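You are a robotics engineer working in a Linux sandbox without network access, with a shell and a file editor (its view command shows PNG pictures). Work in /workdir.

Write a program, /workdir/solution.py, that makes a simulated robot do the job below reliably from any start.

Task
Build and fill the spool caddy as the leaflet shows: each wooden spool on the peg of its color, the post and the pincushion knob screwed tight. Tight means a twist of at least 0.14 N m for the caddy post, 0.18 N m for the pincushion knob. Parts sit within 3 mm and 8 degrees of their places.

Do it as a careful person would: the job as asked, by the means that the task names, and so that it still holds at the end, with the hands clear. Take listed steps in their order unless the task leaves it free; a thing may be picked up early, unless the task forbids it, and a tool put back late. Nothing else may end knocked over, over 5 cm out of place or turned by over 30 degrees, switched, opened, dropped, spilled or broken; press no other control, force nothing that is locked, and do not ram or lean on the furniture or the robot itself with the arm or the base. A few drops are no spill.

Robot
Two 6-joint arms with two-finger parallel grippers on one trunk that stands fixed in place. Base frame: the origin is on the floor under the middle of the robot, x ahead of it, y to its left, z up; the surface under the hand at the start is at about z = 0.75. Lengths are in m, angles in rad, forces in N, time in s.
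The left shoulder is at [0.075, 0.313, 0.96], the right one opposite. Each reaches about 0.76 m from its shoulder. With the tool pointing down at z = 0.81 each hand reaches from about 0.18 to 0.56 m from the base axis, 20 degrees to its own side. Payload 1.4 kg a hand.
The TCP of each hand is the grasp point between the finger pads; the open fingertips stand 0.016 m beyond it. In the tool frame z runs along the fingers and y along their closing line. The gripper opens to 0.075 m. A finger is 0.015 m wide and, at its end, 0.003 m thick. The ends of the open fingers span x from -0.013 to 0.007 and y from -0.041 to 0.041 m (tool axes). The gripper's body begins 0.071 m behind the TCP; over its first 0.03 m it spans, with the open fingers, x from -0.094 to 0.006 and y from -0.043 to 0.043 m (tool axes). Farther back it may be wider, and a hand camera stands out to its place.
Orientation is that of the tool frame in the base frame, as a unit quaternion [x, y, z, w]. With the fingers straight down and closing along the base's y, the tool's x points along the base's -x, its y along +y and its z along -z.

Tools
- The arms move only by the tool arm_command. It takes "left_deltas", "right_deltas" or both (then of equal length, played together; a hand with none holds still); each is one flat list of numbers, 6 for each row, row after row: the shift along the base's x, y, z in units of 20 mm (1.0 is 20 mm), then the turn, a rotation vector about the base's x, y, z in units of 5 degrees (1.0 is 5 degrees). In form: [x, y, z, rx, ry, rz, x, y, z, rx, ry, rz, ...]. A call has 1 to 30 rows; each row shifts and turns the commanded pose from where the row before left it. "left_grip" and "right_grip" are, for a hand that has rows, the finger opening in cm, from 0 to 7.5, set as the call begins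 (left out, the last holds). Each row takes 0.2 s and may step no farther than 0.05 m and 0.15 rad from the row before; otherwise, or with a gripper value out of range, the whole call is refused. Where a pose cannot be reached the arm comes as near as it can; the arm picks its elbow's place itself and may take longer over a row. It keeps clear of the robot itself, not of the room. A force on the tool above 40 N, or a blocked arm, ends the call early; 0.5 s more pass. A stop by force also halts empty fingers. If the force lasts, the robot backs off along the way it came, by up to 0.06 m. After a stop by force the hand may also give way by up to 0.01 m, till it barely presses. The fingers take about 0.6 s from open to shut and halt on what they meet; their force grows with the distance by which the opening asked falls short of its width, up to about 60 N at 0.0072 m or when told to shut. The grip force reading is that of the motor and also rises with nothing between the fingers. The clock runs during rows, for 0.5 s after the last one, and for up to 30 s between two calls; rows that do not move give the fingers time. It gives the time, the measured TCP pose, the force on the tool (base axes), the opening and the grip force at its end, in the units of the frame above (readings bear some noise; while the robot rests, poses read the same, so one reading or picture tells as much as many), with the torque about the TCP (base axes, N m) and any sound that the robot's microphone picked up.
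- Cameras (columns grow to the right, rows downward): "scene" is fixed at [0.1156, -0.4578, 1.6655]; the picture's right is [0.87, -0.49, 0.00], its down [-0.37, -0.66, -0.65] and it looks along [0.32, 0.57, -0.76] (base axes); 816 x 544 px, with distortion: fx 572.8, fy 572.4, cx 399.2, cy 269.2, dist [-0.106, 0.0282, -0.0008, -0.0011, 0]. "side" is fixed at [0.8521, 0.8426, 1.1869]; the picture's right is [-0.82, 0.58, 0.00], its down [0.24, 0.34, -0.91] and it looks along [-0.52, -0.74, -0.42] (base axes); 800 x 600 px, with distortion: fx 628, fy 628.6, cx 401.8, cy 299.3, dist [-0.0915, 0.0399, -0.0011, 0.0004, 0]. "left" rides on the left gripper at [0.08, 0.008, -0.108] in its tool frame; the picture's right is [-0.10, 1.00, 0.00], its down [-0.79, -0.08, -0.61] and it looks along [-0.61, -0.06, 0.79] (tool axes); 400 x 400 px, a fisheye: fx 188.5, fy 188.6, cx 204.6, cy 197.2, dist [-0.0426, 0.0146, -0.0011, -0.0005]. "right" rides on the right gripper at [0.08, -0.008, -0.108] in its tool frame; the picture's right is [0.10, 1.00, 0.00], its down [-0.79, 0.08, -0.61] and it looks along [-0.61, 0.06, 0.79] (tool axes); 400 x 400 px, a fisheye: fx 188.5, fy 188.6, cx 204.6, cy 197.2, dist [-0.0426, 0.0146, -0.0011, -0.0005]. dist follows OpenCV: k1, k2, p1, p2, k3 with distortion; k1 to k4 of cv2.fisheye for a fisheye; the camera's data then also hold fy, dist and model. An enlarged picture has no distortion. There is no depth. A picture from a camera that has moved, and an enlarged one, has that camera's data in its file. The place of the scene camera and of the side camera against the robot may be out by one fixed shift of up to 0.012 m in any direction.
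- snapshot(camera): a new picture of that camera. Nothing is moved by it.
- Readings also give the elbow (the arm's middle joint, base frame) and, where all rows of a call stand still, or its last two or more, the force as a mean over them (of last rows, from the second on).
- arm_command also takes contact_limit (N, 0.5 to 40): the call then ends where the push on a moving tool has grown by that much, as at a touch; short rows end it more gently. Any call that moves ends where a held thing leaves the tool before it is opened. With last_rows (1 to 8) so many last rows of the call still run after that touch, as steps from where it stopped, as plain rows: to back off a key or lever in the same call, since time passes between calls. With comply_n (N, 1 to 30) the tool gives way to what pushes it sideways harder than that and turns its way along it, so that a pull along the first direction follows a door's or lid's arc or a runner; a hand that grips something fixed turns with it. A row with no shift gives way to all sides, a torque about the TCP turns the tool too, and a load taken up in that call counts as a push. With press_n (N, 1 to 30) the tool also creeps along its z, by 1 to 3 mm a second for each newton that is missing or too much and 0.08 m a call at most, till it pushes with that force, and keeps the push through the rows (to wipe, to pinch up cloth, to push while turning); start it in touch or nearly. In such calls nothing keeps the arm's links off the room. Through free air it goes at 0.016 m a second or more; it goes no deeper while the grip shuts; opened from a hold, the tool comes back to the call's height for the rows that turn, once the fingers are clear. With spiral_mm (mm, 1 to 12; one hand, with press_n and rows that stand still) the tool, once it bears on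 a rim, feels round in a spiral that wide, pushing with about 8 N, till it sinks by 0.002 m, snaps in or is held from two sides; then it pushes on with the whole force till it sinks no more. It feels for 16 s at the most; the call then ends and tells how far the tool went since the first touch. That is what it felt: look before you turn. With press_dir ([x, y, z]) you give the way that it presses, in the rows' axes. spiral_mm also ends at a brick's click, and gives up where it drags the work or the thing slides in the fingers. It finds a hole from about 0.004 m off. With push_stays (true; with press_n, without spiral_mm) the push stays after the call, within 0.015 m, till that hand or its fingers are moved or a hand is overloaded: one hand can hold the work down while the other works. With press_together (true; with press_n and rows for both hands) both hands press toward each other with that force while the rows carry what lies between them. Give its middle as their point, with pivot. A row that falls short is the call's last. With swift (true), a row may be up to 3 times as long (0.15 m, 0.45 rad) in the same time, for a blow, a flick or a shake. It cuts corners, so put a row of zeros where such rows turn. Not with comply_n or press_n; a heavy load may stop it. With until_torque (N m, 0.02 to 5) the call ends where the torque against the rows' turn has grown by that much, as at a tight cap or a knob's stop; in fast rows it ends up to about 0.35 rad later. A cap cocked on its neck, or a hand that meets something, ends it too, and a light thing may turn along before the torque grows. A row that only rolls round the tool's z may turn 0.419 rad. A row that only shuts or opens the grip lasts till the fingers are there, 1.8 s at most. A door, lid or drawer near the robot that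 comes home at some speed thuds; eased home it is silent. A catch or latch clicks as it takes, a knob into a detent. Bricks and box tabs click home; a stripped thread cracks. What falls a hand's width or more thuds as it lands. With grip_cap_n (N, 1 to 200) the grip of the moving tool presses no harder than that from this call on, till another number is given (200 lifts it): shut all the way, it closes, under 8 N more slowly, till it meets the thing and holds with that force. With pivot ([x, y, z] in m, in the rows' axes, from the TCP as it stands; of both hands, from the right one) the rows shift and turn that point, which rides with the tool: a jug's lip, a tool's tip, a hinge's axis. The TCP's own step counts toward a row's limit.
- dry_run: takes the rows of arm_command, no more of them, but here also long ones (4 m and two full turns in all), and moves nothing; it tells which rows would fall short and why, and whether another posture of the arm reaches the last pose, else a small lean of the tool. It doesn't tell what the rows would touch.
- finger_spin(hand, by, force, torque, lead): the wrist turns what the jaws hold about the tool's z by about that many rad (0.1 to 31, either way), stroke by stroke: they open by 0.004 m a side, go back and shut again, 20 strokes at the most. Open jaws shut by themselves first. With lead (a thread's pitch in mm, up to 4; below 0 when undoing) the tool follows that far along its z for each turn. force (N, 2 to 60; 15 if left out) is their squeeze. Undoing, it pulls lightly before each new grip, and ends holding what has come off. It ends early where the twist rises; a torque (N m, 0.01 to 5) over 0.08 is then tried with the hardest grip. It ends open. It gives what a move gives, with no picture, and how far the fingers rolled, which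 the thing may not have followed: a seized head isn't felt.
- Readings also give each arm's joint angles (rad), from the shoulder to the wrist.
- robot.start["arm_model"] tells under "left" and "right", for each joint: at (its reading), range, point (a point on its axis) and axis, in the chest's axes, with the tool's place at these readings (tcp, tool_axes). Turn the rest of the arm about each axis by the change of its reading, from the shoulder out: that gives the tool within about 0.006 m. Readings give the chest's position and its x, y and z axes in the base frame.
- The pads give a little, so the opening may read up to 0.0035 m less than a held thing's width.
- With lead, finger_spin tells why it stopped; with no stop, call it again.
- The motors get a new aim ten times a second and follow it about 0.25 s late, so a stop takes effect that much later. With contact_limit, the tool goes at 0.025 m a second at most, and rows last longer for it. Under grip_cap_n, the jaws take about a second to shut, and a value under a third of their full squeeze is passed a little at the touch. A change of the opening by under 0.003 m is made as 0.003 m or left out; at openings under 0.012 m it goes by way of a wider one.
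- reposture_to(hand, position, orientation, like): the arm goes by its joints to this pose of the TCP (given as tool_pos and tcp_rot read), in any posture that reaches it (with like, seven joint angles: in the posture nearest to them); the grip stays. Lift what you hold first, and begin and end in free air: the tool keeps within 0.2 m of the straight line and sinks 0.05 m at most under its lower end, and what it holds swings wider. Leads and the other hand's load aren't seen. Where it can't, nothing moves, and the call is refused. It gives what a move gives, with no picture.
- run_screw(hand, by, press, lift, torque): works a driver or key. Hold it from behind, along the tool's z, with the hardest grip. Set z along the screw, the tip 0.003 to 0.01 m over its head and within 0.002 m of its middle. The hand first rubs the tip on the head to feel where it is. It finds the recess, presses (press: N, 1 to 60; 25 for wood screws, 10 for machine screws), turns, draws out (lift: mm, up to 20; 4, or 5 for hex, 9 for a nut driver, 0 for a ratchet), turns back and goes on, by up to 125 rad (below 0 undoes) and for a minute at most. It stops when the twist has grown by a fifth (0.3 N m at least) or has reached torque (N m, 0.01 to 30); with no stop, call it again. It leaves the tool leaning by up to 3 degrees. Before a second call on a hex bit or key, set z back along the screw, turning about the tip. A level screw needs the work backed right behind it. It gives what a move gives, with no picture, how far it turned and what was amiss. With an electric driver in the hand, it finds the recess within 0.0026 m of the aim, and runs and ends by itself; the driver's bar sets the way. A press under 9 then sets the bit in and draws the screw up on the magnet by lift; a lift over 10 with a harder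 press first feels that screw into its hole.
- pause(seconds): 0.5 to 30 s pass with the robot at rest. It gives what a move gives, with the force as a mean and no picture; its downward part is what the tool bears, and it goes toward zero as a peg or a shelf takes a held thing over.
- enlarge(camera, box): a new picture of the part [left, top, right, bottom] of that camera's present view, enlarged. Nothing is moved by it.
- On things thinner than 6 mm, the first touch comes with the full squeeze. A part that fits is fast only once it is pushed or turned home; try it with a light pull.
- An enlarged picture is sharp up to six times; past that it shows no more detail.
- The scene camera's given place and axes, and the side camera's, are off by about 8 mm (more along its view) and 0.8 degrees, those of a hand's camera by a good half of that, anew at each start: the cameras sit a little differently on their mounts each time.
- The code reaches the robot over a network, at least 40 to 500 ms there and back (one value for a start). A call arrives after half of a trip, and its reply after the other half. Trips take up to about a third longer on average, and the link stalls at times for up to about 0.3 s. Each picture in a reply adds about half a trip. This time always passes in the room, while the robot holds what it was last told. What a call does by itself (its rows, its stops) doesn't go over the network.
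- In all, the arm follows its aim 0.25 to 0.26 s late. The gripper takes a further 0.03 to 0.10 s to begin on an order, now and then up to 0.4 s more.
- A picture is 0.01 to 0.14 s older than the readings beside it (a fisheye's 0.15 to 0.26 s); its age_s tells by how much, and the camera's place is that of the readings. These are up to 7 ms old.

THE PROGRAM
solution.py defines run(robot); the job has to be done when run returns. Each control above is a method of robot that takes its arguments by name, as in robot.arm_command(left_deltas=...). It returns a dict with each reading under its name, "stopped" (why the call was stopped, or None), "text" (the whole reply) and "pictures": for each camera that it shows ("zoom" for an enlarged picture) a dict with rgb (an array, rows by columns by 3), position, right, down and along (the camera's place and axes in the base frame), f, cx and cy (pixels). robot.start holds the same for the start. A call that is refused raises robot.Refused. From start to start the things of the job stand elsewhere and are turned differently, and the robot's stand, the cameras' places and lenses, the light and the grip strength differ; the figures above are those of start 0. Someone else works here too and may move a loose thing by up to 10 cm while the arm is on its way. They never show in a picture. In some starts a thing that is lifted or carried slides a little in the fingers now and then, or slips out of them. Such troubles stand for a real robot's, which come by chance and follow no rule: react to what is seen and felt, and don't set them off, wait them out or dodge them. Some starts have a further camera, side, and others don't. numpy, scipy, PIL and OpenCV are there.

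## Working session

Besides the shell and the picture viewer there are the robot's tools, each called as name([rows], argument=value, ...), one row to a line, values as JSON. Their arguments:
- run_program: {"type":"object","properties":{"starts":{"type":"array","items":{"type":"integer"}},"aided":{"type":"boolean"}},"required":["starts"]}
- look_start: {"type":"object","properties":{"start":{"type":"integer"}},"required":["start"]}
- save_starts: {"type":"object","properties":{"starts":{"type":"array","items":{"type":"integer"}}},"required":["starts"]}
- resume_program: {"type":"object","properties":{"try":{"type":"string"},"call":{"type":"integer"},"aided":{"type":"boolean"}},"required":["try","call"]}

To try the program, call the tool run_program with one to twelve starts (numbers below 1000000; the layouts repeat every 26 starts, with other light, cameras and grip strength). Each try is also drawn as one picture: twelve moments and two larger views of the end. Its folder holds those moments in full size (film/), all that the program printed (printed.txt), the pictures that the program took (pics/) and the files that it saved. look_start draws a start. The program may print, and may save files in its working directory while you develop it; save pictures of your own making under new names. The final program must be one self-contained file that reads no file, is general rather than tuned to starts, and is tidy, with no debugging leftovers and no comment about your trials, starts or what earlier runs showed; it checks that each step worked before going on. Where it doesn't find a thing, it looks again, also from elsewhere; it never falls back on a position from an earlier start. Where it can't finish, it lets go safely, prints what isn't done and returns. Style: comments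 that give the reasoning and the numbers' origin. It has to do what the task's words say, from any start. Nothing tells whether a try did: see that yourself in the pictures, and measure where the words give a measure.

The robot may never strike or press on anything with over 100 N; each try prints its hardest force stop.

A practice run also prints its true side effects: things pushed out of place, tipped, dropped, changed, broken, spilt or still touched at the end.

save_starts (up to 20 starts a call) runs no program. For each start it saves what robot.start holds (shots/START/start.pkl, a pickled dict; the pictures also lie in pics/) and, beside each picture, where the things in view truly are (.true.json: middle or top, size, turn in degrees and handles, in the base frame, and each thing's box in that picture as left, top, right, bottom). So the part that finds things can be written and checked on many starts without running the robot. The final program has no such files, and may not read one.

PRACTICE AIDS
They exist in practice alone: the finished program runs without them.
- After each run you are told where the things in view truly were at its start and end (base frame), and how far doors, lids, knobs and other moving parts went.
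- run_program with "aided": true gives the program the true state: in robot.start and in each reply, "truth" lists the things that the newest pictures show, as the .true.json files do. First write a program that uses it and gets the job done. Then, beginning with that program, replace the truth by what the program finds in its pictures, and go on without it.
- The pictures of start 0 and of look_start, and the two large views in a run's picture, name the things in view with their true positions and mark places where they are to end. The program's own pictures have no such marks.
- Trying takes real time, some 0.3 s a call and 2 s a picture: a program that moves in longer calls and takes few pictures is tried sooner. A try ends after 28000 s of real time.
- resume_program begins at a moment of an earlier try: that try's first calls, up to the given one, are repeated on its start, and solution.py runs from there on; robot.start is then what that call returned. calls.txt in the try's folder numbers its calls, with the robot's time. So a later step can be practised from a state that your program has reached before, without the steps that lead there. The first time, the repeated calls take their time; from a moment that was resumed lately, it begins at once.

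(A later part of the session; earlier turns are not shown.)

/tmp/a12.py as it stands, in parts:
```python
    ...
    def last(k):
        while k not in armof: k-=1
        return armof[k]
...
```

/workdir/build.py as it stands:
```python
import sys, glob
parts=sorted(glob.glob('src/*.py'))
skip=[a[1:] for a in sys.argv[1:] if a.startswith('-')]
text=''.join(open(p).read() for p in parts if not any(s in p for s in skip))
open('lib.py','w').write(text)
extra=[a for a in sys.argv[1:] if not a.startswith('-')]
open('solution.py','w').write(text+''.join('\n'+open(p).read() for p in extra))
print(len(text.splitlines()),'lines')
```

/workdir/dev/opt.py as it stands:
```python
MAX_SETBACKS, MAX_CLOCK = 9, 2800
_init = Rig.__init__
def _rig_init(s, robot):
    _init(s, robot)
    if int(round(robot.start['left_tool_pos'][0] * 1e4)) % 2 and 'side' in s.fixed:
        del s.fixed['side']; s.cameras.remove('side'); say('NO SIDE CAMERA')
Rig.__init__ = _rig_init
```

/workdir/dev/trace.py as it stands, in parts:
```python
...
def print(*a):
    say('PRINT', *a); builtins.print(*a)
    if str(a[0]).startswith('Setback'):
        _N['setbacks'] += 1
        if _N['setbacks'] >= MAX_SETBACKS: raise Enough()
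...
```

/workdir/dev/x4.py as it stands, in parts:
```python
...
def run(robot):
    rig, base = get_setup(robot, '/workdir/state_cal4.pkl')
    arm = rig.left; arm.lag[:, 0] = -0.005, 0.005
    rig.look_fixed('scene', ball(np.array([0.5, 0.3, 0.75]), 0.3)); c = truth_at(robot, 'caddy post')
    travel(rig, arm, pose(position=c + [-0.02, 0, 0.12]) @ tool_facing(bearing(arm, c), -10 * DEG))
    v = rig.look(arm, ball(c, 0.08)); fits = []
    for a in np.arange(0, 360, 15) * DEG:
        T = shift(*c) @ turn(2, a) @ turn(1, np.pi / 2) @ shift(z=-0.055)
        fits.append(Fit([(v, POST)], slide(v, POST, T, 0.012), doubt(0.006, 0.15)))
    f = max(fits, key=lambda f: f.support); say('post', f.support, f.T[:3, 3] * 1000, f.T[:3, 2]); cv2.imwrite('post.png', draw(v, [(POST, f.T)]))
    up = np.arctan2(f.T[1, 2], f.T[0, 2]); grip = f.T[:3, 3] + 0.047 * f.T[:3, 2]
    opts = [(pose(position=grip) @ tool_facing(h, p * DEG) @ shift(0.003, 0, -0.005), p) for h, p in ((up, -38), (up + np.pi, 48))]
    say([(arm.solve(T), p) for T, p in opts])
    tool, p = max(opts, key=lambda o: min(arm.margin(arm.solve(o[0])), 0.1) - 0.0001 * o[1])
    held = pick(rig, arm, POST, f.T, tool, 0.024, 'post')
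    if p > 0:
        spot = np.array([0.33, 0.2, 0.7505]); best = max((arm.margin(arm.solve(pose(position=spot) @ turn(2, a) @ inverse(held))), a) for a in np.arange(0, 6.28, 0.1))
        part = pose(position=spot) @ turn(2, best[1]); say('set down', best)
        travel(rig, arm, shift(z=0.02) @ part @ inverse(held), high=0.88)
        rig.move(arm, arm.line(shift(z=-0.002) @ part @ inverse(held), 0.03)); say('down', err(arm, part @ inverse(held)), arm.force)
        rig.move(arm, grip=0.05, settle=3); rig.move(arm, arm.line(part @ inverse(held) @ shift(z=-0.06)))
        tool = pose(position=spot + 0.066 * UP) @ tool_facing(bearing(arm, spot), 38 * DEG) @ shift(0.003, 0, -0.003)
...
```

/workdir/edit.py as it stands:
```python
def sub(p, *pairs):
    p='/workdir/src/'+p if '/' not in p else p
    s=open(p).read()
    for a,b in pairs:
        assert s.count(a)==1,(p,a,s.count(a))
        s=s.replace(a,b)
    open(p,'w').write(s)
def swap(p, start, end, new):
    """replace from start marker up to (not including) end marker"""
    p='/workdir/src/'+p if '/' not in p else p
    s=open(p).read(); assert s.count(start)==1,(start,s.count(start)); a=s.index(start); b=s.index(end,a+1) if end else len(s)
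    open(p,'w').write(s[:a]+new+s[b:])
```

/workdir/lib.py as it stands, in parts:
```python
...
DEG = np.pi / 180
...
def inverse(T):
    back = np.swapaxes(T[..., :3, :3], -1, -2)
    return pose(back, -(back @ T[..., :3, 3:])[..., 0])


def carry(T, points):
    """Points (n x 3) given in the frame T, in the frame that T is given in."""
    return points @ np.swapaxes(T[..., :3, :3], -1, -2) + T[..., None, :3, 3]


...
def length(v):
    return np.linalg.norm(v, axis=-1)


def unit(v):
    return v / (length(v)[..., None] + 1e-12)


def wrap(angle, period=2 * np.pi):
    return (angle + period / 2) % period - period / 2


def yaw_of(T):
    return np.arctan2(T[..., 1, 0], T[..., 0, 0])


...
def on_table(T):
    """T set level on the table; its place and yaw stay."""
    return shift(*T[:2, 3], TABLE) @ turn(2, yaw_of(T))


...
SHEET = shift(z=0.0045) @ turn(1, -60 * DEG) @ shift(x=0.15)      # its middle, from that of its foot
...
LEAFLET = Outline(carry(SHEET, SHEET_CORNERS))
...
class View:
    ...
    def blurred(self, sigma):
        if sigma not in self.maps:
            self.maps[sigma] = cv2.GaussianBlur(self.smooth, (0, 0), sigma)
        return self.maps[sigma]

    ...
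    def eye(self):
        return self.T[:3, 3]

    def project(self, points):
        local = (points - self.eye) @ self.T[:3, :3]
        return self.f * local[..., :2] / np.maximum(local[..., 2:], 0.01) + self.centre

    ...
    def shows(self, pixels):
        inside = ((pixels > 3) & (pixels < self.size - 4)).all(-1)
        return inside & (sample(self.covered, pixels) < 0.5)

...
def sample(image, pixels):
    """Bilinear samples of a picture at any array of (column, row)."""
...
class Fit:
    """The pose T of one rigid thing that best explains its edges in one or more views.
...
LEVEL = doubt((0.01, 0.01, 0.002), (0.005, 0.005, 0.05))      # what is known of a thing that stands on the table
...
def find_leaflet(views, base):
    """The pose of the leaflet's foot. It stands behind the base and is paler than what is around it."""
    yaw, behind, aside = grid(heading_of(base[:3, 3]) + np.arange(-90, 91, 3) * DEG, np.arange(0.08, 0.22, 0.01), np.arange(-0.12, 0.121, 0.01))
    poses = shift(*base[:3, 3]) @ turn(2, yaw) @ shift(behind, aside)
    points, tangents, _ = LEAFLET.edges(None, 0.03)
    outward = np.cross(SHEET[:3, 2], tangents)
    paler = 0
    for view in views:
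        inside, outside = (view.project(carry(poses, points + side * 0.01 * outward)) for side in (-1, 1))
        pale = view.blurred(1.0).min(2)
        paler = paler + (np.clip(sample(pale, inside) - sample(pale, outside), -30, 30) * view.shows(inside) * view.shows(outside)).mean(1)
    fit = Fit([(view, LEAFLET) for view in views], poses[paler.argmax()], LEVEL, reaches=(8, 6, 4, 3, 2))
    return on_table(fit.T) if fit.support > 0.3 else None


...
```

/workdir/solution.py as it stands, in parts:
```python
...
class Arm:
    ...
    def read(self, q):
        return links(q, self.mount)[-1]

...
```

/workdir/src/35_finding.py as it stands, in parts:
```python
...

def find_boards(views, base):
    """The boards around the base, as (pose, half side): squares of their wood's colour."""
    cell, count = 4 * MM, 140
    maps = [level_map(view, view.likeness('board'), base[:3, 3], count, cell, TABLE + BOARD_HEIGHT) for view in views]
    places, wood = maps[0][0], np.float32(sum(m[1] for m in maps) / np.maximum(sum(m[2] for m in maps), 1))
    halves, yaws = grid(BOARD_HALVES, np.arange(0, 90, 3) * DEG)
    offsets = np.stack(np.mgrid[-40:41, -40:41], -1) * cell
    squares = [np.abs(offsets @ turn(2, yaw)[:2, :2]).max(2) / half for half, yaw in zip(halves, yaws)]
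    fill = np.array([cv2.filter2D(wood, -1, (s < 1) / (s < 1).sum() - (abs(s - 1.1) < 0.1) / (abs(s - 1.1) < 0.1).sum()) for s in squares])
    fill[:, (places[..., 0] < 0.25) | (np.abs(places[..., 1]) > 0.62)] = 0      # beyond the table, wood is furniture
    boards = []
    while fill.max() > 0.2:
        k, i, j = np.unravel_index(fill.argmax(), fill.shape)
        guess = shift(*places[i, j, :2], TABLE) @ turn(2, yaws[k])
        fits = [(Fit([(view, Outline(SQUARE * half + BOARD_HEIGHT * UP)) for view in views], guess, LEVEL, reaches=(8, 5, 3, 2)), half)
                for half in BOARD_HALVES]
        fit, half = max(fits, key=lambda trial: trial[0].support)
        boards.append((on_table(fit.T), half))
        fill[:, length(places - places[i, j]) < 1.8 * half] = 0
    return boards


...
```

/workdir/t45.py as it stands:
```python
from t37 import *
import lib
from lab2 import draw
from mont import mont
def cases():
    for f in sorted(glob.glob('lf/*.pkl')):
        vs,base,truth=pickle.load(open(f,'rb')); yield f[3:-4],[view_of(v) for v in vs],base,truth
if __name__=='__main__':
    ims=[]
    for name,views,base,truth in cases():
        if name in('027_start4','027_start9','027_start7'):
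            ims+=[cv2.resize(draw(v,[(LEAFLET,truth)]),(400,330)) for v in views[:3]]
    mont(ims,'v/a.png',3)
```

View /workdir/v/a.png

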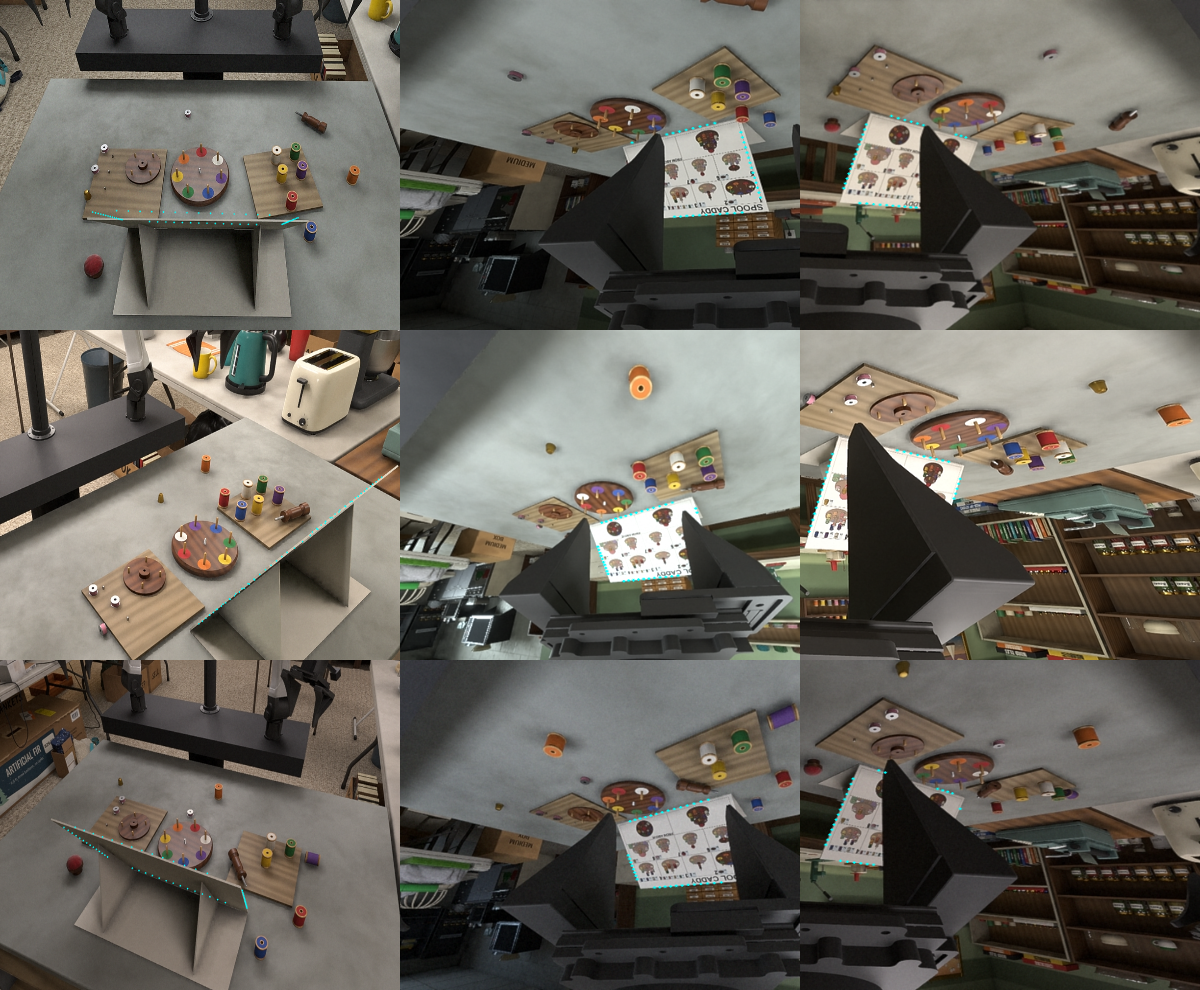

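```bash
cd /workdir && cat > e1.py <<'E'
from edit import *
swap('35_finding.py','    paler = 0\n    for view in views:','    return on_table(fit.T) if fit.support > 0.3','''    paler, facing = 0, []
    for view in views:
        # Its back is no paler than the table, and edge on it shows nothing.
        facing.append(unit(carry(inverse(poses @ SHEET), view.eye[None])[:, 0])[:, 2] > 0.25)
        inside, outside = (view.project(carry(poses, points + side * 0.01 * outward)) for side in (-1, 1))
        pale = view.blurred(1.0).min(2)
        rise = np.clip(sample(pale, inside) - sample(pale, outside), -30, 30) * view.shows(inside) * view.shows(outside)
        paler = paler + rise.mean(1) * facing[-1]
    sights = [(view, LEAFLET) for view, front in zip(views, facing) if front[paler.argmax()]]
    if not sights:
        return None
    fit = Fit(sights, poses[paler.argmax()], LEVEL, reaches=(8, 6, 4, 3, 2))
''')
E
PYTHONPATH=. python3 e1.py; python3 build.py; cat > t46.py <<'E'
from t45 import *
import lib
F=lib.Fit; last=[]
class G(F):
    def __init__(s,*a,**k): F.__init__(s,*a,**k); last[:]=[s.support]
lib.Fit=G
for name,views,base,truth in cases():
    out=name[4:]
    for vs in (views,views[:3],views[1:3],views[1:2],views[2:3]):
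        if not vs: continue
        T=find_leaflet(vs,base)
        out+=' | none %.2f'%last[0] if T is None else ' | %.0f %.1f s%.2f'%(length((T-truth)[:3,3])*1000,wrap(yaw_of(T)-yaw_of(truth))/DEG,last[0])
    print(out,flush=True)
E
python3 t46.py
```

```text
2284 lines
start3 | 5 -0.1 s0.80 | 5 -0.1 s0.87 | 5 -0.1 s0.87 | 3 -0.2 s1.00 | 31 -20.4 s0.32
start15 | 0 -0.0 s0.87 | 1 -0.2 s0.94 | 1 0.4 s0.93 | 11 13.4 s0.52 | 25 -16.7 s0.41
start4 | 10 0.5 s0.95 | 10 1.3 s0.94 | 10 1.3 s0.94 | 12 4.4 s0.78 | 26 -15.2 s0.42
start5 | 0 -0.0 s0.83 | 1 0.0 s0.83 | 2 2.0 s0.76 | 2 1.3 s0.95 | 26 -15.0 s0.41
start7 | 3 -0.5 s0.94 | 3 -0.5 s0.94 | 3 -0.5 s0.94 | 9 -1.3 s0.97 | 3 -0.5 s1.00
start8 | 6 0.5 s0.98 | none 0.26 | 6 1.0 s0.98 | 4 0.5 s1.00 | 39 0.2 s0.59
start0 | 0 0.3 s0.93 | 0 0.3 s0.93 | 1 1.1 s0.98 | 4 0.3 s1.00 | 22 -16.1 s0.45
start1 | 69 15.8 s0.31 | 69 15.8 s0.31 | 3 1.0 s0.97 | 3 1.0 s0.97
start10 | 0 0.1 s0.83 | 1 0.1 s0.92 | 5 -0.1 s0.91 | 4 0.3 s1.00 | 5 -0.1 s0.97
start11 | 1 -0.1 s0.80 | 1 -0.3 s0.82 | 1 0.6 s1.00 | 8 9.7 s0.45 | 23 -11.5 s0.50
start12 | 0 -0.1 s0.94 | 0 -0.1 s0.94 | 2 -0.4 s0.99 | 2 -0.2 s1.00 | 14 -3.9 s0.64
start13 | 4 -0.1 s0.86 | 6 0.6 s0.98 | 6 0.6 s0.98 | 47 11.1 s0.59 | 49 -3.3 s0.55
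start14 | 1 0.4 s0.80 | 0 0.0 s0.87 | 4 0.6 s0.69 | 12 9.5 s0.39 | 3 -2.8 s0.89
start2 | 0 0.2 s0.74 | 0 0.2 s0.74 | 0 0.2 s0.74 | 6 -0.6 s0.92 | 108 -47.3 s0.48
start4 | 14 2.0 s0.97 | 14 2.0 s0.97 | 14 2.0 s0.97 | 16 4.8 s0.80 | 30 -14.2 s0.48
start6 | 2 -0.2 s0.88 | 6 -0.4 s0.86 | 6 -0.4 s0.86 | 46 20.3 s0.45 | 112 -45.9 s0.36
start7 | 2 -0.5 s0.89 | 2 -0.5 s0.89 | 2 -0.5 s0.89 | 6 -0.7 s0.94 | 3 -0.6 s1.00
start9 | 1 -0.0 s0.96 | 1 -0.0 s0.96 | 1 -0.0 s0.96 | 96 19.9 s0.52 | 121 -42.5 s0.35
```

```bash
cd /workdir && cat > e1.py <<'E'
from edit import *
swap('35_finding.py','    sights = [(view, LEAFLET) for view, front','\n\ndef find_boards','''    fits = []
    while len(fits) < 25 and paler.max() > 0:
        guess = poses[paler.argmax()]
        sights = [(view, LEAFLET) for view, front in zip(views, facing) if front[paler.argmax()]]
        fits.append(Fit(sights, guess, LEVEL, reaches=(8, 6, 4, 3, 2)))
        paler[length(carry(poses, points) - carry(guess, points)).mean(1) < 0.03] = 0
    fit = max(fits, key=lambda fit: fit.support ** 2 * fit.seen, default=None)
    return on_table(fit.T) if fit and fit.support > 0.55 else None
''')
E
PYTHONPATH=. python3 e1.py; python3 build.py; time python3 t46.py | sed 's/ s[01]\.[0-9]*//g'
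```

```text
2287 lines
start3 | 5 -0.1 | 5 -0.1 | 5 -0.1 | 3 -0.2 | 5 -0.4
start15 | 0 -0.0 | 1 -0.2 | 1 0.4 | 3 0.5 | 8 0.5
start4 | 10 0.5 | 10 1.3 | 10 1.3 | 9 0.7 | 5 0.7
start5 | 0 -0.0 | 1 0.0 | 4 2.4 | 2 1.3 | 6 -1.8
start7 | 3 -0.5 | 3 -0.5 | 3 -0.5 | 9 -1.3 | 3 -0.5
start8 | 6 0.5 | 6 1.0 | 6 1.0 | 4 0.5 | 7 0.8
start0 | 0 0.3 | 0 0.3 | 1 1.1 | 4 0.3 | 6 2.4
start1 | 3 1.0 | 3 1.0 | 3 1.0 | 3 1.0
start10 | 0 0.1 | 1 0.1 | 2 0.3 | 4 0.3 | 5 -0.1
start11 | 1 -0.1 | 1 -0.3 | 1 0.6 | 4 0.4 | 4 -0.5
start12 | 0 -0.0 | 0 -0.0 | 2 -0.4 | 2 -0.2 | 6 0.4
start13 | 4 -0.1 | 6 0.6 | 6 0.6 | 17 -2.2 | 11 3.9
start14 | 1 0.4 | 0 0.0 | 8 1.5 | 3 2.0 | 3 -2.8
start2 | 2 2.8 | 2 2.8 | 2 2.8 | 3 -1.0 | 6 -2.6
start4 | 14 2.0 | 14 2.0 | 14 2.0 | 12 0.7 | 10 1.1
start6 | 2 -0.2 | 6 -0.4 | 6 -0.4 | 6 -0.4 | 8 -0.6
start7 | 3 -0.6 | 3 -0.6 | 3 -0.6 | 6 -0.7 | 3 -0.0
start9 | 1 -0.0 | 1 -0.0 | 1 -0.0 | 2 0.5 | 1 -0.5
real	2m12.784s
user	2m3.390s
sys	0m11.953s
```

```bash
cd /workdir && python3 build.py dev/log.py dev/trace.py dev/opt.py && python3 -c "
import ast;ast.parse(open('solution.py').read())" && rm -rf bak/src_c11a && cp -r src bak/src_c11a; df -h . | tail -1
```

```text
2287 lines
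/dev/vda        252G   17G   65G  20% /
```

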